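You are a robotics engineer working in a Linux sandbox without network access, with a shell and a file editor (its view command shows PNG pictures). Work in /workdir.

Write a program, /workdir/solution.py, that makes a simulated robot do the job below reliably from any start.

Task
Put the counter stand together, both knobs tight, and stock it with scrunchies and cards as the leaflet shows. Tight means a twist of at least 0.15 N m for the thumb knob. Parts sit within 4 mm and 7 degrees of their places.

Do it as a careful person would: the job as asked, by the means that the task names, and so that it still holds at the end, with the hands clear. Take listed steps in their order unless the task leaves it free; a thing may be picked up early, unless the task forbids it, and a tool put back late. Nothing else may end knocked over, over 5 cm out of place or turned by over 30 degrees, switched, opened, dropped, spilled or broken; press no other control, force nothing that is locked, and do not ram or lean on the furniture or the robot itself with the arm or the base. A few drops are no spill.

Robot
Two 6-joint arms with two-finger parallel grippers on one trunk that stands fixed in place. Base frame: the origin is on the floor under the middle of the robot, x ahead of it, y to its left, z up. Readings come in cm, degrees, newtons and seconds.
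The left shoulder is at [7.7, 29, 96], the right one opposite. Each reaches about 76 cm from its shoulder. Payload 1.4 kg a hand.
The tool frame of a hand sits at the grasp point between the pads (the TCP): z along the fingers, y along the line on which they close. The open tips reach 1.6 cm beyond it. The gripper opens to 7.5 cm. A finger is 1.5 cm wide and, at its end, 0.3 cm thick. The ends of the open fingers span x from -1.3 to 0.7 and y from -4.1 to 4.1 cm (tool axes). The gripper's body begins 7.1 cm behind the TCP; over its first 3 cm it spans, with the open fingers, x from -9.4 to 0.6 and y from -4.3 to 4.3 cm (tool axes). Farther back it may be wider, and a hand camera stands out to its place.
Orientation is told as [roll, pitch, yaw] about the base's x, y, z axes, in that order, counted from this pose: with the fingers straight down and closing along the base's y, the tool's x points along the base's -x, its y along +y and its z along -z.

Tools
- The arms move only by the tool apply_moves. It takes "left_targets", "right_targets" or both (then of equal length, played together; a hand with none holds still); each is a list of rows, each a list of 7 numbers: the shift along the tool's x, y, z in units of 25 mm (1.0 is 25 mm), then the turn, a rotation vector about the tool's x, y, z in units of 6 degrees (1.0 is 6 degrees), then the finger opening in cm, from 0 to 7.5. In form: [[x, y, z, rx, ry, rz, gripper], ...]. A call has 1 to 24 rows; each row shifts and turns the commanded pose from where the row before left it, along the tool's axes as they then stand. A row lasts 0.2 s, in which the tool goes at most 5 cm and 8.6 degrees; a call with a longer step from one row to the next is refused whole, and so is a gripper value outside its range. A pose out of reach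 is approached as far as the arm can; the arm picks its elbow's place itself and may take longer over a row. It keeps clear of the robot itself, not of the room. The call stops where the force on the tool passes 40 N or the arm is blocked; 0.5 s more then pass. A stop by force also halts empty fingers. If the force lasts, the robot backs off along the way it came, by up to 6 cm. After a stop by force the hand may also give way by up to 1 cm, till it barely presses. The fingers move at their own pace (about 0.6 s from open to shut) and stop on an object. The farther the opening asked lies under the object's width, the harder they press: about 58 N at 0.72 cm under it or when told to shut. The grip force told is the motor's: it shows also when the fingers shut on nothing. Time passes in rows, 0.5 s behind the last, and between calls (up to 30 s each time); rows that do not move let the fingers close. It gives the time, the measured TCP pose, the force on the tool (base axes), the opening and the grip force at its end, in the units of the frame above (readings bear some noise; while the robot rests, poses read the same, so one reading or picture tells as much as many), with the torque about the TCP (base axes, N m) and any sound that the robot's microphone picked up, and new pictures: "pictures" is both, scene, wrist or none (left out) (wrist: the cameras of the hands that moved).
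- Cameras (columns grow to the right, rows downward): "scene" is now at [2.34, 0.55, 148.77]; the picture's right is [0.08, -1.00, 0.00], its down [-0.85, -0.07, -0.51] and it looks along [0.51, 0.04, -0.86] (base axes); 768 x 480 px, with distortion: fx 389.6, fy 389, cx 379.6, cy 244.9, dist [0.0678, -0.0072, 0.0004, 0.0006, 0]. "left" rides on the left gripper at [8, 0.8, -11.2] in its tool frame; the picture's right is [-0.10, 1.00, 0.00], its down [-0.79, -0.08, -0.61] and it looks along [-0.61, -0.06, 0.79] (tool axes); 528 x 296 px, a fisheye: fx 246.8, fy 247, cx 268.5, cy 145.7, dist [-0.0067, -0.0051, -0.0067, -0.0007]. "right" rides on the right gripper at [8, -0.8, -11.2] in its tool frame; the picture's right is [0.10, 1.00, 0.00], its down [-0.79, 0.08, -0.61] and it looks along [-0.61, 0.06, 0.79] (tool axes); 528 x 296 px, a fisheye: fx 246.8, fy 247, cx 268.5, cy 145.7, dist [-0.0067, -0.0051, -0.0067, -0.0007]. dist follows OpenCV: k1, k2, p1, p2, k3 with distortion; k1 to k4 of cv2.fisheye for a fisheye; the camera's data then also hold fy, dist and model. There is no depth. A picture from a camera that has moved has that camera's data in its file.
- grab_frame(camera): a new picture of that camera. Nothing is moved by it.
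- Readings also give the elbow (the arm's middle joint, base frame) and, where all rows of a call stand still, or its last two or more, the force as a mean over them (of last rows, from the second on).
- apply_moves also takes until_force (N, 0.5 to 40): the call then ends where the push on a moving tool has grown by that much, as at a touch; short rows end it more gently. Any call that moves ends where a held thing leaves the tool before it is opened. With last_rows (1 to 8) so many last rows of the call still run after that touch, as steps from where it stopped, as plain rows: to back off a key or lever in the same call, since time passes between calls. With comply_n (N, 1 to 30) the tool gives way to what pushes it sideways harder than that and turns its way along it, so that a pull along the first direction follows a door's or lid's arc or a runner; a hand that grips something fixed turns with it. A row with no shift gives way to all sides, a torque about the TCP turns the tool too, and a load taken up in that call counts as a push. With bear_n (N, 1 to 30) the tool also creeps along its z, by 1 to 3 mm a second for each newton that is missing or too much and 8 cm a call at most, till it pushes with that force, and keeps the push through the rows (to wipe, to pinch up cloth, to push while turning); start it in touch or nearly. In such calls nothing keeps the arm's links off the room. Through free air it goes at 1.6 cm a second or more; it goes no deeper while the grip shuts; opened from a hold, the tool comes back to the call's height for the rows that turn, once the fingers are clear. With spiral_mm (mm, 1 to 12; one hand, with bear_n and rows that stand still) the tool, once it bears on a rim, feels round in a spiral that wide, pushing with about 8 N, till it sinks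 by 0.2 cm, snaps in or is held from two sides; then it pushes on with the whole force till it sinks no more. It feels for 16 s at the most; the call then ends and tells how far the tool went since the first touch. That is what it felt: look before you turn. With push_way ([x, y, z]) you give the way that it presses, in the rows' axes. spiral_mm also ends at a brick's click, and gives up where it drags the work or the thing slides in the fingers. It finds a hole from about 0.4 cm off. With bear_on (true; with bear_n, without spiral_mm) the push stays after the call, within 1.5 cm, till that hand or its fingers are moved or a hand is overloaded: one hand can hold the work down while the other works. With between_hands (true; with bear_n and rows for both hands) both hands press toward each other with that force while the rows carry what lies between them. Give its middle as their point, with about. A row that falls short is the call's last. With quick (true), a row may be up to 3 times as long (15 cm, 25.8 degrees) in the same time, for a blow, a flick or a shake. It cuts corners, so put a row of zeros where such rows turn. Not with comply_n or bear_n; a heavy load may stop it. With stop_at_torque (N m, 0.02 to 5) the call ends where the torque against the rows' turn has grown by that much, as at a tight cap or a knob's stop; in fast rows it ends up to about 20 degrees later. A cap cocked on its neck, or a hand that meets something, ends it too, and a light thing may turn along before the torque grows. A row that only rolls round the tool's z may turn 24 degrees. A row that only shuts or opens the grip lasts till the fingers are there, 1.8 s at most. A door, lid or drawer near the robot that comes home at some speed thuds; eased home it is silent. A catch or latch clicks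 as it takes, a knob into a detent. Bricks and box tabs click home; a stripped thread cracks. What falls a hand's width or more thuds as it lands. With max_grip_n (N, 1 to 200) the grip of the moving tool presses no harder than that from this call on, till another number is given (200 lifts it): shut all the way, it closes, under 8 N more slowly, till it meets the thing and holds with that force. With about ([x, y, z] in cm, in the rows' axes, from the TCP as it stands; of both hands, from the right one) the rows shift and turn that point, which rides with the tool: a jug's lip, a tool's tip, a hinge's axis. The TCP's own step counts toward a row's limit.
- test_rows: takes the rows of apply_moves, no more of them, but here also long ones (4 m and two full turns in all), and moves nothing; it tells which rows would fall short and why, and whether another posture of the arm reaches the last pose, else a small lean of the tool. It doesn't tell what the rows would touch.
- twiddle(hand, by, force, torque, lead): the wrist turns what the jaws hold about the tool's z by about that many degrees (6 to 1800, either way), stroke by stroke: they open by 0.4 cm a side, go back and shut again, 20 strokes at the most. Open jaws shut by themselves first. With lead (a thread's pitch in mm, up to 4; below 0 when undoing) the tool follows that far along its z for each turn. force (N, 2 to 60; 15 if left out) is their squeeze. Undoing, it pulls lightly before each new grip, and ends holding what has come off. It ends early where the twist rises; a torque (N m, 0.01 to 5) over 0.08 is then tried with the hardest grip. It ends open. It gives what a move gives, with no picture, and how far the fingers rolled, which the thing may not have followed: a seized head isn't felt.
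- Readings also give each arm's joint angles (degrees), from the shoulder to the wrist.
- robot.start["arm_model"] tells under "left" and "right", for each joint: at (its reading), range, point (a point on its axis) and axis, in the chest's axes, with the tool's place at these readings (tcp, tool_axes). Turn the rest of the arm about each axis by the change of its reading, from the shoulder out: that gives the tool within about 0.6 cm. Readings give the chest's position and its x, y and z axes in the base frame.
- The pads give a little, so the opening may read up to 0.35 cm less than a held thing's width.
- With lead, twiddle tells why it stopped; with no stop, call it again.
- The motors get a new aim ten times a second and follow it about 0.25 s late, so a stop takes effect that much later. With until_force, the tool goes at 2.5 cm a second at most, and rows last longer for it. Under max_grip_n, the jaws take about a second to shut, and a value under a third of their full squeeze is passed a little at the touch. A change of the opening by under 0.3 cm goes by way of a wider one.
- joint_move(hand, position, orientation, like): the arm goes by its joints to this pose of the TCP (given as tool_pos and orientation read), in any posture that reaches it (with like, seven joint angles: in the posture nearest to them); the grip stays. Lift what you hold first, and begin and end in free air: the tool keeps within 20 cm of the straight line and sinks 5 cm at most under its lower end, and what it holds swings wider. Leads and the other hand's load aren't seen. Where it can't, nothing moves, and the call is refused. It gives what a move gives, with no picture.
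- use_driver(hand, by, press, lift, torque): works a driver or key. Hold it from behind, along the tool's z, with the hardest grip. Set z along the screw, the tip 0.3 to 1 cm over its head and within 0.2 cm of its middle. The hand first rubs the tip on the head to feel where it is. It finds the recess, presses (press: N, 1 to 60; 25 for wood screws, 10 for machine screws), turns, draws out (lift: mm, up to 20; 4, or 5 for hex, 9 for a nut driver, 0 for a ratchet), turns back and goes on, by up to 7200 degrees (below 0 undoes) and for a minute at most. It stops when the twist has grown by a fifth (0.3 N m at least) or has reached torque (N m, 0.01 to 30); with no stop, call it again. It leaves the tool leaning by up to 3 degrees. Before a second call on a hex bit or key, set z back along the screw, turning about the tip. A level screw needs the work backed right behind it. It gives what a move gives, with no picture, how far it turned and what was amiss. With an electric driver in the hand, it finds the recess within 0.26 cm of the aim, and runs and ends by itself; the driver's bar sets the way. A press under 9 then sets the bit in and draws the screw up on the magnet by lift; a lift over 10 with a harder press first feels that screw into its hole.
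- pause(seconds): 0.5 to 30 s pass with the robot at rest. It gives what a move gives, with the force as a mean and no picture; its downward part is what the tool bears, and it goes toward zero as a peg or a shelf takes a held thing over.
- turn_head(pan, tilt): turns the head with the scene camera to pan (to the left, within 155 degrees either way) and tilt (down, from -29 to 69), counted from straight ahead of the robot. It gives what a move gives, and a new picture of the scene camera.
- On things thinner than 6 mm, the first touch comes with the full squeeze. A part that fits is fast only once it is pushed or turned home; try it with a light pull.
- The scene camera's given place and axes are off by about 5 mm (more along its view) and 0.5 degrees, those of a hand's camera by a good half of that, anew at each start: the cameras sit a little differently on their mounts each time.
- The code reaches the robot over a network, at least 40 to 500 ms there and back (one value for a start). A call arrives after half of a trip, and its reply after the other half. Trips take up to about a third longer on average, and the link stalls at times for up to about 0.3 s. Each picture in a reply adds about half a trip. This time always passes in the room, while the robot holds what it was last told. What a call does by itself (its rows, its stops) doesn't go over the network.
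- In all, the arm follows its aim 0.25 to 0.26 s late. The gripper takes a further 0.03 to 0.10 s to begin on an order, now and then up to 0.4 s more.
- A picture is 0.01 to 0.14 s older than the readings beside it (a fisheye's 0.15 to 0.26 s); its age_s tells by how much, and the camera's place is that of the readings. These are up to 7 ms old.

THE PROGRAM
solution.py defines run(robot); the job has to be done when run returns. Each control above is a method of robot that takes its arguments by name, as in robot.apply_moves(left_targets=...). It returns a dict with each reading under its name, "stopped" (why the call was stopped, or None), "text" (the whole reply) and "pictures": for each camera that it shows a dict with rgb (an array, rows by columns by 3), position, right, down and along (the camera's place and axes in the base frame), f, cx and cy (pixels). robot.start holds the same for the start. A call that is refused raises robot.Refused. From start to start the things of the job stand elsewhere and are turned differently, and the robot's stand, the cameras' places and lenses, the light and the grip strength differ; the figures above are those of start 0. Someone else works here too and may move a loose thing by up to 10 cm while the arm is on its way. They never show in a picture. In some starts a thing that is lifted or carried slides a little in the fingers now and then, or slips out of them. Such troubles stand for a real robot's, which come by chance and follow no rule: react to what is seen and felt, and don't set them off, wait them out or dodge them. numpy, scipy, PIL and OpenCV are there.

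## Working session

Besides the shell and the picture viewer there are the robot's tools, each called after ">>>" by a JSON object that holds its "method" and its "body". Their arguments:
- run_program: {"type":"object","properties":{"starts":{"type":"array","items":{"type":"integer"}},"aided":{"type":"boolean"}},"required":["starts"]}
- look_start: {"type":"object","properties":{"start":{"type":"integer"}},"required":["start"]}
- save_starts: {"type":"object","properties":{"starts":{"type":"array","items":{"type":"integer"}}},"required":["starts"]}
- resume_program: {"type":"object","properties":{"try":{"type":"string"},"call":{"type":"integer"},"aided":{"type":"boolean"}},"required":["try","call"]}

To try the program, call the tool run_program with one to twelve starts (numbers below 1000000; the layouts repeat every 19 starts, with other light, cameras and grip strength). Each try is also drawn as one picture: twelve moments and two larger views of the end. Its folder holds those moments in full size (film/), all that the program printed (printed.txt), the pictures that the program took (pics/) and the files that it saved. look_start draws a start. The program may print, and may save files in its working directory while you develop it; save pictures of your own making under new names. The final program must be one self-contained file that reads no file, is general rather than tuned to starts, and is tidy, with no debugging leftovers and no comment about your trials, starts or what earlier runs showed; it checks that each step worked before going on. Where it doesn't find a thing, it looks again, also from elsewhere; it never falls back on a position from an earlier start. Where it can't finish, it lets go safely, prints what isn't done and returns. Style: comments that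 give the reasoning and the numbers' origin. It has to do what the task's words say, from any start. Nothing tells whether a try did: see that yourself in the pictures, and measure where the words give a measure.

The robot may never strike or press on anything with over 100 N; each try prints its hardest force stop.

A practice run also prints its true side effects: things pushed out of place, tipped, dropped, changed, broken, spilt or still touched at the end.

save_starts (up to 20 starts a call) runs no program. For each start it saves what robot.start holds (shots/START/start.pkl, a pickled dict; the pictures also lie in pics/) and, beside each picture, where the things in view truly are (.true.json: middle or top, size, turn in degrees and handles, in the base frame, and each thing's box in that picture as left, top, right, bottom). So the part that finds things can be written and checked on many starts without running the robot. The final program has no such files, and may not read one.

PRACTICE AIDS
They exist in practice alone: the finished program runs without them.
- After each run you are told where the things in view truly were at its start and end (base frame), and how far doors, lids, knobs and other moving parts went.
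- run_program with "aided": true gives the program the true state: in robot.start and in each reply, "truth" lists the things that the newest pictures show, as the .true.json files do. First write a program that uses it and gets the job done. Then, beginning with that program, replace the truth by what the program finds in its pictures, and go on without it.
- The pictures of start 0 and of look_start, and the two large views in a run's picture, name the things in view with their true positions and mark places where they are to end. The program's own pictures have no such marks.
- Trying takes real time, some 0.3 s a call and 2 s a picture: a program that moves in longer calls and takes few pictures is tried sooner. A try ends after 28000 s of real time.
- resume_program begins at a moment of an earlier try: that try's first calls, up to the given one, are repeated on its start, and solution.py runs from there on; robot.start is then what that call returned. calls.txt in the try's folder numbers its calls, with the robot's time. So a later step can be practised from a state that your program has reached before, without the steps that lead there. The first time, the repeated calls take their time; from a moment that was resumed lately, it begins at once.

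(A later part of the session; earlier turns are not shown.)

```bash
cd /workdir/dev; sed -n 1,420p p80_job.py
```

```text
# ---------------------------------------------------------------- the job

KNOB_REACH = 44.0  # cm from an arm's base, fingers straight down at the height of the knobs
WORK_SPOT = (39, 2)
PATIENCE = 5  # setbacks at one step before it is given up
TIGHT = 0.26  # N m: the task's 0.15, and twice the scatter of the readings on top


def whorl(step, count):
    """Offsets about `step` apart that fill a disc from its middle out, as a sunflower's seeds do."""
    return [step * np.sqrt(i) * np.array([np.cos(2.4 * i), np.sin(2.4 * i)]) for i in range(count)]


class Place:
    """Where a part belongs: a pose on another part."""

    def __init__(self, name, kind, colour, base, local):
        self.name, self.kind, self.colour, self.base, self.local = name, kind, colour, base, local
        self.thing, self.seat, self.finished = None, local, False

    @property
    def at(self):
        return self.base.at @ self.local

    def takes(self, thing):
        return (thing.kind, thing.colour) == (self.kind, self.colour)

    @property
    def filled(self):
        return self.thing is not None and self.thing.state == "home"

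    @property
    def done(self):
        """A knob has to be tightened too, and a card squared."""
        return self.filled and (self.finished or self.kind not in ("knob", "card"))


class Job(Hands):
    def __init__(self, robot):
        super().__init__(robot)
        self.rail, = self.all("rail")
        self.calibrated, self.rack_stood = False, None
        sides, floor = {1: "left", -1: "right"}, PLINTH_TOP - SOCKET_DEPTH

        def pair(kind, colours, base, socket, height):
            return [Place(f"{sides[side]} {colour} {kind}", kind, colour, base, shift(socket[0], side * socket[1], height))
                    for side, colour in zip(sides, colours)]

        # in the order of the leaflet
        self.places = pair("post", ["wood"] * 2, self.plinth, ROUND_SOCKET, floor)
        self.places += pair("upright", ["white"] * 2, self.plinth, SQUARE_SOCKET, floor)
        for layer, colours in enumerate(zip(STACKS[1], STACKS[-1])):
            self.places += pair("scrunchie", colours, self.plinth, ROUND_SOCKET, PLINTH_TOP + 1.4 * layer)
        self.places.append(Place("rail", "rail", "white", self.plinth, RAIL_SEAT))
        self.places += pair("knob", ["pink"] * 2, self.rail, (0, SQUARE_SOCKET[1]), RAIL_TOP)
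        self.places.append(Place("header", "header", "pink", self.rail, shift(z=SLOT_FLOOR)))
        self.places += [Place(f"{colour} card", "card", colour, self.rail, shift(-4, HOOKS[colour], HOOK_HEIGHT - CARD_HOLE - CARD_PLAY))
                        for colour in ("orange", "green", "red", "blue")]

    def begin(self):
        """Clears the view, finds the parts, and calibrates the arms on them."""
        for arm in self.arms:
            self.park(arm)
        for pan, tilt in ((0, 55), (10, 50), (-10, 60)):
            self.survey(self.turn_head(pan, tilt))
            if self.plinth.state != "lost":
                break
        else:
            raise Trouble("the plinth is not in sight")
        for arm in self.arms:
            self.calibrate(arm)
            self.park(arm)
        self.calibrated = True

    def bring(self, place, back, short=np.eye(4)):
        """Fetches a part for a place. Returns the arm, the part, and its seat in the base's axes."""
        things = [thing for thing in self.things if place.takes(thing) and thing.state in ("loose", "held")]
        if not things:
            raise Trouble(f"no part found for the {place.name}")
        arm, spin = self.fetch(things, place.at @ short, back)
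        for each in self.places:
            each.thing = None if each.thing is arm.load else each.thing
        place.thing, place.seat, place.finished, arm.way_out = arm.load, place.local @ spin, False, back
        return arm, arm.load, place.seat

    def plug(self, place):
        """Puts a post or an upright into its socket, which has only tenths of a millimetre to spare.

        The peg comes down leaning, so that its low edge dips into the socket from some
        millimetres off. It slides till that edge meets the wall, and is stood up from there.
        """
        arm, peg, seat = self.bring(place, (SOCKET_DEPTH + 1.5) * EZ)
        mouth, radius = seat @ shift(z=SOCKET_DEPTH), 0.8 if peg.round else 1.13
        lean, aside = 16 if peg.round else 14, np.zeros(2)

        def leaning(way, lean, inset, up, sway=0.0):
            return (self.plinth.at @ mouth @ shift(*aside) @ turn(EZ, way) @ shift(radius - inset, 0, up)
                    @ turn(EY, lean) @ turn(EX, sway) @ shift(-radius) @ turn(EZ, -way) @ inv(peg.local))

        def ease(way):
            joints = arm.joints_for(np.array([leaning(way, lean, inset, up) for inset in (0, 0.5) for up in (-0.5, 2)]))
            leeway = arm.leeway(joints).min()
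            return leeway if leeway < 0 else min(leeway / 10, arm.clearance(joints, self.solids([peg]), 2).min())

        def depth():
            return -(inv(self.plinth.at @ mouth) @ peg.at)[2, 3]

        way = max(range(45, 405, 30 if peg.round else 90), key=ease)
        along, across, _ = (self.plinth.at @ mouth @ turn(EZ, way))[:3, :3].T
        arm.line(leaning(way, lean, 0.5, 1.2))
        sights = put(self.plinth.at @ mouth, [(0, 0, 0.3), (0, 0, 2)])
        eyes = [arm] + (self.watch(self.other(arm), sights, arm.camera) or [None])
        for _ in range(5):
            peg.loosen(peg.jolt(0.2, 3))
            self.look(eyes, self.plinth, peg)
            arm.line(leaning(way, lean, 0.5, 0.8))
            self.look(eyes, self.plinth, peg)
            foot = peg.local[:3, 3]
            arm.home_in(leaning(way, lean, 0.5, 0.3), about=foot, within=0.12)
            arm.line(leaning(way, lean, 0.5, -0.5), 0.2)
            arm.press([leaning(way, lean, 0.5 * (1 - i / 7), -0.25) for i in range(8)],
                      [min(i / 2, 2) * along + shake * across - 3.5 * EZ
                       for i, shake in enumerate((0, 0, 1, -1, 1, -1, 0.5, 0))], foot)
            arm.press([leaning(way, lean - (lean + 2) * i / 11, 0, -0.3, 1.5 * np.sin(i * np.pi / 2)) for i in range(12)],
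                      1.5 * along - 4.5 * EZ, foot)
            dbg('stood', depth())
            for force in (5, 6, 7):
                arm.press([leaning(60 * i, 2 * (i < 11), 0, -depth() - 0.5) for i in range(12)], -force * EZ, foot)
                dbg('wiggled', depth())
                if depth() > SOCKET_DEPTH - 0.2:
                    break
            arm.press([arm.at] * 3, 0 * EZ)
            self.plinth.loosen(self.plinth.jolt(0.2, 0.5))
            peg.loosen(peg.jolt(0.2, 2))
            self.look(eyes, self.plinth, peg)
            dbg('seen', depth(), rel(peg, self.plinth.at @ seat))
            miss = (inv(self.plinth.at @ seat) @ peg.at)[:3, 3]
            if miss[2] < -0.7:
                break  # it has met nothing, so it does not sit in the fingers as thought
            if miss[2] < 0.5 and norm(miss[:2]) < 0.8:
                hook('plugged', self, arm, peg, eyes, seat)
                self.release(arm, self.plinth, -3 * arm.at[:3, 2] + EZ)
                peg.attach(self.plinth, seat, spread(0.03, 0.5))  # let go, it stands straight on its flat foot
                if self.look(eyes, peg) is False:
                    raise self.lose(peg, "has not stayed in its socket")
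                return
            aside = np.clip(aside - 0.7 * miss[:2], -0.45, 0.45)  # friction would make it miss the same way again
            arm.line(shift(z=depth() + 1.2) @ arm.at, 0.6)
        raise Trouble(f"the {place.name} does not go in")

    def handles(self, arm, peg, track, tilt, swing):
        """Tool poses that hold a peg while the plinth follows a track. A post may turn in the fingers."""
        pegs = track @ peg.local
        if not peg.round:
            return pegs @ pads((0, 0, 9), swing, tilt, 0.8)
        points = (pegs @ shift(z=5))[:, :3, 3]
        return np.array([pads(point, heading(point - arm.linkage.base[:3, 3]) + swing, tilt, 0.8) for point in points])

    def knob_reach(self, at):
        """How far the harder knob is from its arm's base, with the plinth at a pose."""
        return max(norm((put(at, (SQUARE_SOCKET[0], arm.sign * SQUARE_SOCKET[1], 0)) - arm.linkage.base[:3, 3])[:2])
                   for arm in self.arms)

    def find_track(self):
        """Poses that lead the plinth to the work spot, past the rack and over few loose things."""
        loose = [thing for thing in self.things[2:] if thing.state == "loose" and not thing.parent]
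        firm = self.solids(loose + [thing for thing in self.things if self.plinth in (thing, thing.parent)])
        skins = [put(thing.at, thing.skin) * (1, 1, 0) + (0, 0, TABLE + 1) for thing in loose]
        start = np.r_[self.plinth.at[:2, 3], heading(self.plinth.at[:, 0])]
        rim = self.plinth.skin[self.plinth.skin[:, 2] < 1] + EZ
        least = min(firm.gap(put(self.plinth.at, rim)).min() - 0.2, 2)
        legs = {}

        def leg(a, b):
            if (a, b) not in legs:
                count = int(max(norm(np.subtract(a, b)[:2]) / 0.8, abs(a[2] - b[2]) / 2.5)) + 1
                track = np.array([shift(x, y, TABLE) @ turn(EZ, yaw) for x, y, yaw in np.linspace(a, b, count + 1)[1:]])
                swept = sum((self.plinth.shape.bulk(at) for at in track[::-3]), Shape())
                clear = firm.gap(np.concatenate([put(at, rim) for at in track[::-2]])).min() > least
                legs[a, b] = track, swept, {thing for thing, skin in zip(loose, skins) if clear and swept.gap(skin).min() < 2}, clear
            return legs[a, b]

        options = []
        reversed_ = abs(start[2]) > 45
        for goal in itertools.product((36, 38, 40), range(-4, 9, 2)):
            if self.knob_reach(shift(*goal)) > KNOB_REACH - 1.5:
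                continue
            pivots = itertools.product((43, 46), range(-9, 16, 3)) if reversed_ else [goal, (start[0], goal[1]), (goal[0], start[1])]
            for pivot, yaw in itertools.product(pivots, (-360, 0, 360)):
                if abs(yaw - start[2]) < 200:
                    stops = [tuple(start), (*pivot, start[2]), (*pivot, yaw), (*goal, yaw)]
                    tracks, swept, hit, clear = zip(*map(leg, stops, stops[1:]))
                    if all(clear):
                        track, hit = np.concatenate(tracks), set().union(*hit)
                        cost = norm(np.subtract(goal, WORK_SPOT)) + 4 * len(hit) + 0.1 * len(track)
                        options.append((cost, track, sum(swept, Shape()), [thing for thing in loose if thing in hit]))
        if not options:
            raise Trouble("no room to draw the plinth near")
        return min(options, key=lambda option: option[0])[1:]

    def holds(self, arm, pegs, track):
        """The best ways for an arm to hold one of some pegs: (poses that it lasts, ease, joints, how)."""
        stand = [thing for thing in self.things if self.plinth in (thing, thing.parent)]
        room, options = self.solids(stand), []
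        for peg in pegs:
            rest = sum((thing.shape.bulk(inv(self.plinth.at) @ thing.at) for thing in stand if thing is not peg), Shape())
            styles = (range(-10, 61, 10), range(-60, 61, 20)) if peg.round else (range(40, 71, 10), range(0, 360, 90))
            for tilt, swing in itertools.product(*styles):
                tools = self.handles(arm, peg, track, tilt, swing)
                joints = arm.joints_for(np.array([tools, tools @ shift(z=-4)]))
                fine = (arm.leeway(joints).min(0) > 2).cumprod().astype(bool)
                if fine.any():
                    points, radii = arm.balls(joints[0, fine], 3.6)
                    gaps = rest.gap(np.concatenate([put(inv(at), some) for at, some in zip(track, points)]))
                    gaps = (gaps.reshape(-1, len(radii)) - radii).min(1)
                    fine[fine] = np.minimum(gaps, arm.clearance(joints[0, fine], room, 3.6)) > 1
                unsteady = arm.leeway(joints[0, 0]) < 4.5  # an arm at full stretch sways as it closes in
                ease = -abs(tilt - 25) - (abs(swing) if peg.round else 100) - 600 * unsteady
                options.append((fine.cumprod().sum(), ease, joints[0], (arm, peg, tilt, swing)))
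        return sorted(options, key=lambda option: option[:2])[-20:]

    def haul(self, track):
        """Slides the plinth along a track, a hand on a peg at either end, as far as one hold allows."""
        ends = [[place.thing for place in self.places[side:4:2]] for side in (0, 1)]
        options = []
        for order in (ends, ends[::-1]):
            for a, b in itertools.product(*(self.holds(arm, pegs, track) for arm, pegs in zip(self.arms, order))):
                count = min(a[0], b[0])
                count = count and (self.left.apart(a[2][:count], b[2][:count]) > 5).cumprod().sum()
                options.append((count, a[1] + b[1], (a[3], b[3])))
        count, _, grips = max(options, key=lambda option: option[0] + option[1] / 20 + 10 * (option[0] == len(track)))
        dbg('haul', count, len(track), [(h[1].kind, h[2:]) for h in grips])
        if count < min(len(track), 3):
            raise Trouble("the hands cannot take the plinth by its pegs")
        for arm, peg, *style in grips:
            tool = self.handles(arm, peg, self.plinth.at[None], *style)[0]
            self.close_in(arm, peg, inv(peg.at) @ tool, 3.6, -tool[:3, 2], right_of_way=arm is self.left)
        for arm, peg, *_ in grips:
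            arm.grip(0, max_grip_n=8)  # lightly, so that the pegs can turn between the pads
            if abs(arm.width - 1.6) > 0.6:
                raise self.lose(peg, "is not in its socket")
        self.move({arm: arm.steps(arm.leading(arm.reach(self.handles(arm, peg, track[:count], *style))))
                   for arm, peg, *style in grips})
        lag = sum(norm((self.handles(arm, peg, track[:count], *style) - arm.at)[:, :3, 3]) for arm, peg, *style in grips)
        at = track[lag.argmin()]
        dbg('hauled', lag.argmin(), lag.min(), at[:2, 3], heading(at[:, 0]))
        self.plinth.attach(None, at, self.plinth.sliding(at, 0.7, 2))
        for arm in self.arms:
            arm.press([arm.at] * 2, 0 * EZ)
            arm.grip(3.6)
        for arm in self.arms:
            arm.line(arm.at @ shift(z=-4))
        if not self.look(self.arms, self.plinth):
            raise self.lose(self.plinth, "did not follow the hands")
        dbg('seen', self.plinth.at[:2, 3], heading(self.plinth.at[:, 0]), tr('plinth'), tr('post'))

    def outlook(self, thing, spots, end):
        """The prospects of some spots for a thing, once the plinth is at the end of its track."""
        leftmost = thing is max(self.all(thing.kind), key=lambda each: each.centre[1])
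        place = [place for place in self.places if place.takes(thing)][0 if leftmost else -1]
        now, self.plinth.local = self.plinth.local, end
        goal, handy = place.at, True
        if thing.kind == "knob":  # it has to lie on its own side, where the hand is clear of the hooks
            goal = end @ RAIL_SEAT @ place.local
            handy = [(inv(end) @ at)[1, 3] * np.sign(place.local[1, 3]) > 18 for at in spots]
        prospects = self.prospects(thing, spots, self.ways_home(thing, goal), handy)
        self.plinth.local = now
        return prospects

    def draw_near(self):
        """The knobs are turned from straight above, which the arms can do only close to the robot."""
        for round_ in range(20):
            if self.knob_reach(self.plinth.at) < KNOB_REACH and abs(heading(self.plinth.at[:, 0])) < 6:
                return
            track, swept, to_move = self.find_track()
            if round_ < 8:  # later the stand is between the arms, so each knob goes to its own side now
                to_move += [knob for knob in self.all("knob", "loose") if self.outlook(knob, [knob.at], track[-1])[0] == np.inf]
            if to_move:
                spots = self.spots(to_move[0], swept)
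                self.set_aside(to_move[0], spots, np.minimum(self.outlook(to_move[0], spots, track[-1]), 50))
            else:
                self.haul(track)
        raise Trouble("the plinth does not come near")

    def thread(self, place):
        """Lowers a scrunchie over its post, down onto the stack."""
        post = min(self.all("post"), key=lambda post: norm(post.centre - place.at[:3, 3]))
        above = post.local[2, 3] + POST_LENGTH - place.local[2, 3]
        arm, ring, seat = self.bring(place, (above + 2) * EZ)
        ring.loosen(ring.jolt(0.2, 3))
        self.look([arm], post, ring)
        arm.home_in(shift(z=above + 0.6) @ self.plinth.at @ seat @ inv(ring.local), within=0.15)
        self.look([arm], post, ring)
        dbg('ring', rel(ring, self.plinth.at @ seat), arm.width)
        slant = arm.at[:3, 2] * (1, 1, 0)  # from slanting fingers it settles a millimetre or two ahead
        arm.line(pose(0.1 * EZ - 0.6 * norm(slant) * slant) @ self.plinth.at @ seat @ inv(ring.local), 0.5)
        dbg('down', rel(ring, self.plinth.at @ seat), arm.width)
        self.release(arm, self.plinth, 4 * EZ)
        ring.attach(self.plinth, seat, ring.sliding(seat, 0.2, 1, 0.1, 2))
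        self.plinth.loosen(self.plinth.jolt(0.1, 0.3))
        if self.look([arm], ring) is False:
            raise self.lose(ring, "is not on its post")
        dbg('left', rel(ring, self.plinth.at @ seat))

    def lay(self, place):
        """Lays the rail over both studs, which have half a millimetre to spare in its holes.

        Rubbing about would find nothing, for the loose uprights sway along. So it pecks.
        """
        arm, rail, seat = self.bring(place, (STUD + 1.5) * EZ)
        holes = [(0, side * SQUARE_SOCKET[1], 0) for side in (1, -1)]
        uprights = [each for each in self.places if each.kind == "upright"]

        def over(up, aside=(0, 0)):
            return self.plinth.at @ seat @ shift(*aside, up) @ inv(rail.local)

        def height(sway):
            """Looks how far the rail's higher end is above its seat."""
            for each in uprights:
                each.thing.attach(self.plinth, each.local, spread(0.02, sway))
            self.plinth.loosen(self.plinth.sliding(self.plinth.at, 0.05, 0.2, 0.05, 0.2))
            rail.loosen(rail.jolt(0.05, 2))
            if self.look(eyes, rail) is False and not arm.load:
                raise self.lose(rail, "has not stayed on the uprights")
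            dbg('rail', rel(rail, self.plinth.at @ seat), tr('rail'))
            return put(inv(self.plinth.at @ seat) @ rail.at, holes)[:, 2].max()

        far = max(uprights, key=lambda each: norm(each.at[:3, 3] - arm.linkage.base[:3, 3]))
        stud = put(far.at, [(0, 0, UPRIGHT_LENGTH - 1), (0, 0, STUD_TIP + 2)])
        eyes = [arm] + self.watch(self.other(arm), stud, arm.camera)
        for aside in whorl(0.05, 12):
            arm.line(over(STUD + 0.8), 0.3)
            height(0.1)
            if arm.peck(over(STUD, aside), put(rail.local, holes), 0.9) and height(2) < STUD - 0.3:
                arm.line(over(-0.3), 0.2)
                for force in (2, 3, 4):
                    arm.press([over(-0.1, 0.2 * way) for way in ring(1, count=8)[:, :2]], -force * EZ, rail.local[:3, 3])
                    arm.press([over(0)] * 3, 0 * EZ)
                    if height(2) < 0.5:
                        self.release(arm, self.plinth)
                        rail.attach(self.plinth, seat, spread(0.2, 2.2))
                        if height(1) > 0.3:
                            raise self.lose(rail, "is not down on the uprights")
                        return
        raise Trouble("the rail does not go over the studs")

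    def sway(self, cm):
        """Allows for the rail having swayed on the uprights, which have play in their sockets."""
        self.rail.loosen(spread((cm, cm, 0.02), 0.3))
        for upright in self.all("upright"):
            upright.loosen(spread(0, cm / UPRIGHT_LENGTH / DEG))

    def stroke(self, arm, place, grip):
        """The headings, 7 degrees apart, of the longest clockwise turn that an arm can give a knob."""
        yaws = np.arange(360, -360, -7)
        tools = np.array([[place.at @ shift(z=up) @ turn(EZ, yaw) @ grip for yaw in yaws] for up in (0, 2.1)])
        fine = arm.leeway(arm.joints_for(tools)).min(0) > 3
        return max(np.split(yaws, np.flatnonzero(~fine)), key=len)[1:]

    def start_knob(self, place):
        """Sets a knob on its stud, turns it under a light push, and tries with a pull whether the thread has it."""
        proud = STUD - RAIL_TOP
        arm, knob, _ = self.bring(place, (proud + 1.5) * EZ)
        yaws = self.stroke(arm, place, inv(knob.local))
        dbg('stroke', arm.side, len(yaws), arm.hold.cost)
        if len(yaws) < 5:
            raise Trouble(f"the {place.name} cannot be turned as it is held")
        self.park(self.other(arm))

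        def over(up, yaw=yaws[0]):
            return place.at @ shift(z=proud + up) @ turn(EZ, yaw) @ inv(knob.local)

        def look():
            knob.loosen(knob.jolt(0.05, 2))
            self.sway(0.15)
            self.look([arm], knob)
            dbg('knob', (inv(place.at) @ knob.at)[:3, 3])

        def comes_along(yaw):
            """Lifts the knob 0.6 cm off the stud's tip, and looks whether that end of the rail has come up too."""
            arm.line(over(0.6, yaw), 0.15)
            rise = 0.25 * np.array([0, 0, 1, 1 / place.local[1, 3], 0, 0])
            doubt = np.outer(rise, rise) + spread((0.2, 0.2, 0.05), 0.6)
            fit = Fit(self.view(arm), self.rail.shape, self.rail.at, doubt, self.cover(self.rail))
            dbg('knob', (inv(fit.at @ place.local) @ knob.at)[:3, 3], 'pulled', (inv(place.at) @ knob.at)[2, 3], fit.match)
            return (inv(fit.at @ place.local) @ knob.at)[2, 3] < proud + 0.2

        look()
        arm.travel(over(1.3))
        arm.line(over(0.6), 0.3)
        for attempt, aside in enumerate(whorl(0.11, 5)):
            if not attempt or not comes_along(yaws[0]):
                look()
                arm.peck(shift(*aside) @ over(0), knob.local[:3, 3], 0.5, (0,))
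            arm.press([over(-0.3, yaw) for yaw in yaws], -3 * EZ, knob.local[:3, 3], led=True)
            look()
            if comes_along(yaws[-1]):
                arm.press([over(up, yaws[-1]) for up in (0.3, 0, -0.3, -0.3)], -2 * EZ, knob.local[:3, 3], led=True)
                arm.press([arm.at] * 2, 0 * EZ)
                self.release(arm, self.rail, 2 * EZ)
                knob.attach(self.rail, place.local @ shift(z=0.5), spread(0.05, 0.5))
                return
            arm.follow(arm.reach(np.array([over(0.3, yaw) for yaw in yaws[::-1]])))
        raise Trouble(f"the {place.name} does not take the thread")

    def screw(self, place):
        """Turns a knob down, stroke by stroke, till it is tight.

        That takes six turns, and then the twist grows by 0.0075 N m a degree. The joints'
        friction reads as a twist too, so what counts is the rise over the free turns.
        """
        if not place.filled:
            self.start_knob(place)
        knob, grip = place.thing, pads((0, 0, 1.65), 0, 14, 0.8)
        arm = max(self.arms, key=lambda arm: len(self.stroke(arm, place, grip)))
        yaws = self.stroke(arm, place, grip)
        if len(yaws) < 5:
            raise Trouble(f"the {place.name} is too far away to be turned")
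        self.park(self.other(arm))
        self.sway(0.2)
```

```bash
cd /workdir/dev; sed -n 420,720p p80_job.py
```

```text
        self.sway(0.2)
        self.close_in(arm, knob, inv(knob.local) @ place.local @ turn(EZ, yaws[0]) @ grip, 4.0, 0.6 * EZ)
        tools = np.array([place.at @ turn(EZ, yaw) @ grip for yaw in yaws])
        felt, twist = [0.08], 0.0
        for _ in range(10 * 360 // np.ptp(yaws)):
            arm.grip(0, max_grip_n=200)
            if abs(arm.width - 2.45) > 0.4:
                raise self.lose(knob, "is not on its stud")
            done = 1
            while done < len(tools) and twist < TIGHT:
                count = 3 if twist < 0.1 else 1
                arm.press(tools[done:done + count], -1.5 * EZ, led=True)
                felt.append(arm.twist())
                done, twist = done + count, felt[-1] - min(np.median(felt), 0.15)
            dbg('felt', np.array(felt[-8:]), twist_to(tools[min(done, len(tools)) - 1], arm.at)[:3])
            arm.press([arm.at] * 2, 0 * EZ)
            arm.grip(4.0)
            if twist >= TIGHT:
                print(f"The {place.name} is tight at {twist:.2f} N m.")
                place.finished = True
                knob.attach(self.rail, place.local, spread(0.03, 0.3))
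                arm.line(arm.at @ shift(z=-2.5))
                return
            arm.take_aim()
            arm.follow(arm.reach(tools[::-1]))
        raise Trouble(f"the {place.name} does not get tight")

    def slide_rack(self, end):
        """Slides the rack to a pose by the foot of a card, which is pushed down so that it stays in its slot."""
        twist, arm = twist_to(self.rack.at, end), self.nearest(self.rack)
        track = between(self.rack.at, end, int(max(norm(twist[:3]) / 0.3, norm(twist[3:]) / (1.5 * DEG))) + 2)
        options = []
        for card, tilt in itertools.product(self.all("card", "loose"), (25, 35, 45)):
            grip = pads((0, 0, 2.6), 0, tilt, 0.7)
            joints = arm.joints_for(track @ card.local @ grip)
            if card.parent and arm.clearance(joints[:1], self.solids([card]), 6)[0] > 0.1:
                options.append((min(arm.leeway(joints).min(), 10) - tilt / 100, card, grip))
        if not options:
            raise Trouble("the rack cannot be moved")
        _, card, grip = max(options, key=lambda option: option[0])
        self.close_in(arm, card, grip, 6.0, -(card.at @ grip)[:3, 2])
        arm.grip(0, max_grip_n=30)
        tools = track @ card.local @ grip
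        arm.press(tools, 3 * unit(np.gradient(tools[:, :3, 3], axis=0)) - 3.5 * EZ, led=True)
        dbg('slid', card, twist[:2], twist[5] / DEG, (arm.at - tools[-1])[:3, 3], arm.force)
        arm.press([arm.at] * 2, -EZ)
        at = arm.at @ inv(card.local @ grip)
        at = shift(*at[:2, 3], TABLE) @ turn(EZ, heading(at[:, 0]))
        self.rack.attach(None, at, self.rack.sliding(at, 0.6, 3))
        arm.grip(6.0)
        arm.line(arm.at @ shift(z=-4))
        if not self.look([arm], self.rack):
            raise self.lose(self.rack, "did not follow the hand")
        dbg('rack', rel(self.rack, end), tr('card'))

    def present_header(self, header, goal):
        """The nearest pose of the rack at which the fingers can take the header flat between them.

        The arm needs some cm of reach to spare, for it grows unsteady as its elbow straightens.
        """
        arm, rack = self.nearest(self.rack), self.rack
        obstacles = self.solids([thing for thing in self.things if rack in (thing, thing.parent)])
        least = min(obstacles.gap(put(rack.at, rack.skin)).min() - 0.1, 2)
        onward = self.costs(arm, header, goal, GRIPS["header"], 2.5 * EZ)[:, 0] < np.inf
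        grips = header.local @ np.array([grip.at for grip in GRIPS["header"]])[onward]
        moves = np.array(list(itertools.product(range(-20, 5), range(-8, 9), range(-60, 21, 4))))
        ends = np.array([shift(x, y) @ rack.at @ turn(EZ, yaw) for x, y, yaw in moves])
        leeway = np.min([arm.leeway(arm.joints_for(shift(z=up) @ ends[:, None] @ grips)) for up in (0, 4)], 0)
        leeway = leeway.max(1, initial=0)
        effort = norm(moves * (1, 1, 0.25)) + 6 * moves.any(1) - 4 * np.minimum(leeway, 8)
        for i in np.argsort(effort):
            if leeway[i] > 3 and (not moves[i].any() or self.table.gap(put(ends[i], rack.skin)).max() < -1 and all(
                    obstacles.gap(put(at, rack.skin)).min() > least for at in between(rack.at, ends[i], 6))):
                dbg('present', moves[i], leeway[i])
                return ends[i] if moves[i].any() else None
        raise Trouble("the header is out of reach")

    def return_rack(self):
        for _ in range(3 * (self.rack_stood is not None)):
            off = twist_to(self.rack_stood, self.rack.at)
            if norm(off[:3]) > 2 or norm(off[3:]) > 10 * DEG:
                self.slide_rack(self.rack_stood)
        self.rack_stood = None

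    def crown(self, place):
        """Stands the header in the rail's slot: one corner first, along to the slot's end, and then level."""
        header, = self.all("header")
        for _ in range(3):
            end = self.present_header(header, place.at) if header.parent is self.rack else None
            if end is None:
                break
            self.rack_stood = self.rack.at if self.rack_stood is None else self.rack_stood
            self.slide_rack(end)
        checkpoint(self, 'presented')
        arm, header, seat = self.bring(place, 2.5 * EZ)
        depth, corner = RIDGE_TOP - SLOT_FLOOR, np.array([0, 7 * arm.sign, 0])  # the corner next to the camera

        def dipped(slant, inset, up):
            return (place.at @ pose(corner + (0, -inset * arm.sign, depth + up)) @ turn(EX, -slant * arm.sign)
                    @ pose(-corner) @ inv(header.local))

        def heights():
            """Looks how far the two lower corners are from the slot's floor."""
            header.loosen(header.jolt(0.1, 2))
            self.sway(0.1)
            if self.look(eyes, header) is False and not arm.load:
                raise self.lose(header, "has not stayed in its slot")
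            dbg('header', rel(header, place.at), tr('header'), tr('rail'))
            return norm(put(inv(place.at) @ header.at, [corner, -corner])[:, ::2])

        arm.line(dipped(8, 0.8, 1.2))
        slot = put(place.at, [(0, -4, 0), (0, 4, 0), (0, 0, 4)])
        eyes = [arm] + (self.watch(self.other(arm), slot, arm.camera) or [None])
        for _ in range(4):
            heights()
            arm.line(dipped(8, 0.8, 0.8), 0.3)
            heights()
            if arm.peck(dipped(8, 0.8, 0), put(header.local, corner), 0.7, np.array([0, 1, -1, 2, -2, 3, -3]) * 0.08):
                # The slot is only a millimetre longer than the header, so the corner is pushed against its end.
                way = [(8, inset) for inset in np.linspace(0.8, -0.2, 8)] + [(slant, -0.2) for slant in range(7, -1, -1)]
                pushes = [min(i / 2, 2.5) * arm.sign * place.at[:3, 1] - 1.5 * EZ for i in range(len(way))]
                arm.press([dipped(*step, -depth) for step in way + [(0, 0)] * 3], pushes + [-2 * EZ] * 3,
                          put(header.local, corner), led=True)
                arm.press([arm.at] * 2, -0.5 * EZ)
                if heights().max() < 0.45:
                    self.release(arm, self.rail, -3 * arm.at[:3, 2])
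                    header.attach(self.rail, seat, spread(0.1, 2))
                    if heights().max() > 0.45:
                        raise self.lose(header, "is not down in its slot")
                    return
            arm.line(dipped(8, 0.8, 1.2), 0.3)
        raise Trouble("the header does not go into its slot")

    def hook_on(self, place, short):
        """Threads a card onto its hook from the front, and lets it down `short` cm before its place."""
        run, inward = place.local[0, 3] - HOOK_TIP, place.at[:3, 0]
        arm, card, seat = self.bring(place, (short - run - 2) * inward, shift(x=-short))

        def before(out, up=CARD_PLAY):
            return place.at @ shift(-out, 0, up) @ inv(card.local)

        def hole():
            """Looks where the card's hole is, from the hook's tip."""
            card.loosen(card.jolt(0.1, 3))
            self.sway(0.1)
            self.look([arm], card)
            dbg('card', rel(card, place.at))
            return put(inv(place.at) @ card.at, CARD_HOLE * EZ) - (-run, 0, CARD_HOLE + CARD_PLAY)

        for _ in range(4):
            hole()
            arm.line(before(run + 1), 0.5)
            hole()
            arm.take_aim()
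            arm.home_in(before(run + 0.3), -inward, about=put(card.local, CARD_HOLE * EZ))
            arm.line(before(short), 0.3)
            on, *off = hole()
            if on > 1.0 and norm(off) < 0.55:  # one that butts against the tip gets 0.8 cm, as the stand gives way
                arm.line(before(short, 0.1), 0.3)
                self.release(arm, self.rail, -2.5 * inward)
                card.attach(self.rail, seat @ shift(x=-short), spread(0.15, 2))
                return
            arm.line(before(run + 1.5), 0.3)
        raise Trouble(f"the {place.name} does not go onto its hook")

    def hang(self, place):
        """Hangs a card near the tip of its hook, clear of its neighbours, and pushes it on to its place.

        A card keeps any twist that it gets on a hook. The push with two fingertips squares it.
        """
        if not place.filled:
            for each in self.places:  # the fingers may brush the neighbours, so these are looked at again
                each.finished &= each.kind != "card" or abs(each.local[1, 3] - place.local[1, 3]) > 6
            self.hook_on(place, 1.2)
        card = place.thing
        tips = [shift(-0.32, 0, CARD_HOLE) @ tool_axes(0, tilt) @ shift(0.7, 0, -1.55) for tilt in (38, 46, 55)]
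        tips, arm = max(itertools.product(tips, self.arms[::-1]),
                        key=lambda pair: min(pair[1].leeway(pair[1].joints_for(place.at @ pair[0])), 4))
        for _ in range(4):
            arm.opening, before = 6.0, place.at @ shift(x=-3.5) @ tips
            (arm.travel if norm((arm.at - before)[:3, 3]) > 4 else arm.line)(before)
            card.loosen(spread(0.15, (2, 2, 8)))
            if not self.look([arm], card):
                raise self.lose(card, "is not on its hook")
            dbg('hangs', rel(card, place.at), [t for t in tr('hang') if abs(t[0][1] - card.at[1, 3]) < 2.5])
            out, _, _, askew, _, twisted = twist_to(place.at, card.at)
            if out > -0.25 and abs(twisted) < 3.5 * DEG:
                place.finished = True
                return
            arm.opening = 2.2 * np.cos(twisted)  # halfway between the hook and either edge
            # It hangs askew if the hook is off the middle of the hole, 3.5 cm above the card's centre
            # of gravity. The fingertips take it along sideways by that much as it slides.
            push = max(-out, 0.1)
            way = np.array([1, np.clip(3.5 * askew / push, -0.4, 0.4) * (abs(twisted) < 15 * DEG), 0])
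            arm.home_in(place.at @ pose(out * EX - 2 * way) @ tips, -place.at[:3, :3] @ way, within=0.15)
            arm.line(place.at @ pose(out * EX + push * way) @ tips, 0.1)
            card.attach(self.rail, place.local @ shift(x=(inv(place.at) @ arm.at @ inv(tips))[0, 3]), spread(0.15, 2))
            arm.line(place.at @ shift(x=-1.5) @ tips, 0.15)
        raise Trouble(f"the {place.name} does not hang square")

    def locate(self, view, thing):
        """A part that was lost on its way may have dropped into its place."""
        for place in self.places:
            if place.thing is thing:
                thing.attach(place.base, place.seat, spread((1.0 if thing.kind == "card" else 0.15, 0.15, 0.15), 2))
                if self.observe(view, thing, spread(0, 0)).good:
                    thing.state, thing.fallen = "home", False
                    return
        super().locate(view, thing)

    def recover(self):
        """Clears the view and finds every part again, looking from elsewhere for those that are lost."""
        dropped = [thing for thing in self.things if thing.state == "lost" and thing.fallen]
        for arm in self.arms:
            arm.back_out()
        for arm in self.arms:
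            self.park(arm)
        self.survey(self.view())
        for arm, x, y in itertools.product(self.arms, (40, 52), (12, 35)):
            if not arm.load and any(thing.state == "lost" for thing in self.things):
                arm.travel(shift(x - 10, y * arm.sign, 104) @ tool_axes((y - 35) * arm.sign, x - 10), WIDE)
                self.survey(self.view(arm))
        for arm in self.arms:
            if arm.load and arm.load.kind not in ("header", "card"):  # it may sit badly in the fingers
                dropped.append(arm.load)
                with contextlib.suppress(Trouble):
                    self.put_down(arm, self.spots(arm.load))
        for thing in self.things:
            thing.fallen |= thing.state == "lost"  # the next search tries its other ways to lie too
            if thing in dropped and thing.state == "loose":
                self.study(thing)

    def inspect(self):
        """Looks, with the arms out of the way, whether all that has been done still holds."""
        done = [place for place in self.places if place.done]
        self.recover()
        for place in done:
            if not place.done:
                raise Trouble(f"the {place.name} has left its place")

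    def advance(self, place):
        if place.kind in ("scrunchie", "rail"):
            self.draw_near()
        if place.kind == "card":
            self.return_rack()
        {"post": self.plug, "upright": self.plug, "scrunchie": self.thread, "rail": self.lay,
         "knob": self.screw, "header": self.crown, "card": self.hang}[place.kind](place)

    def work(self):
        """Fills the places in order. After a setback it looks round and starts that step over."""
        setbacks, upset = [], True
        while True:
            place = next((place for place in self.places if not place.done), None)
            if setbacks.count(place) == PATIENCE:
                return
            try:
                if not self.calibrated:
                    self.begin()
                elif upset:
                    upset = False
                    self.recover()
                elif place:
                    checkpoint(self, place.name)
                    self.advance(place)
                    if all(each.done for each in self.places if each.kind == place.kind):
                        self.inspect()
                else:
                    return
            except (Trouble, self.robot.Refused, np.linalg.LinAlgError) as trouble:
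                print(f"Setback: {trouble}.")
                dbg('TROUBLE', trouble)
                setbacks.append(place)
                upset = True

    def leave(self):
        """Sets down what the hands still hold, takes them away, and tells what is left to do."""
        for arm in self.arms:
            try:
                arm.back_out()
                if arm.load:
                    spots = self.spots(arm.load)  # a card cannot be laid flat; stood on its edge, it lies down itself
                    self.put_down(arm, spots + [at @ inv(arm.load.rests[0]) for at in spots])
                self.park(arm)
            except (Trouble, self.robot.Refused) as trouble:
                print(f"The {arm.side} hand is not clear: {trouble}.")
        undone = [place.name for place in self.places if not place.done]
        print(f"Not done: {', '.join(undone)}." if undone else "The stand is built and stocked.")


def run(robot):
    job = Job(robot)
    try:
        job.work()
        checkpoint(job, 'end')
    finally:
        job.leave()
```

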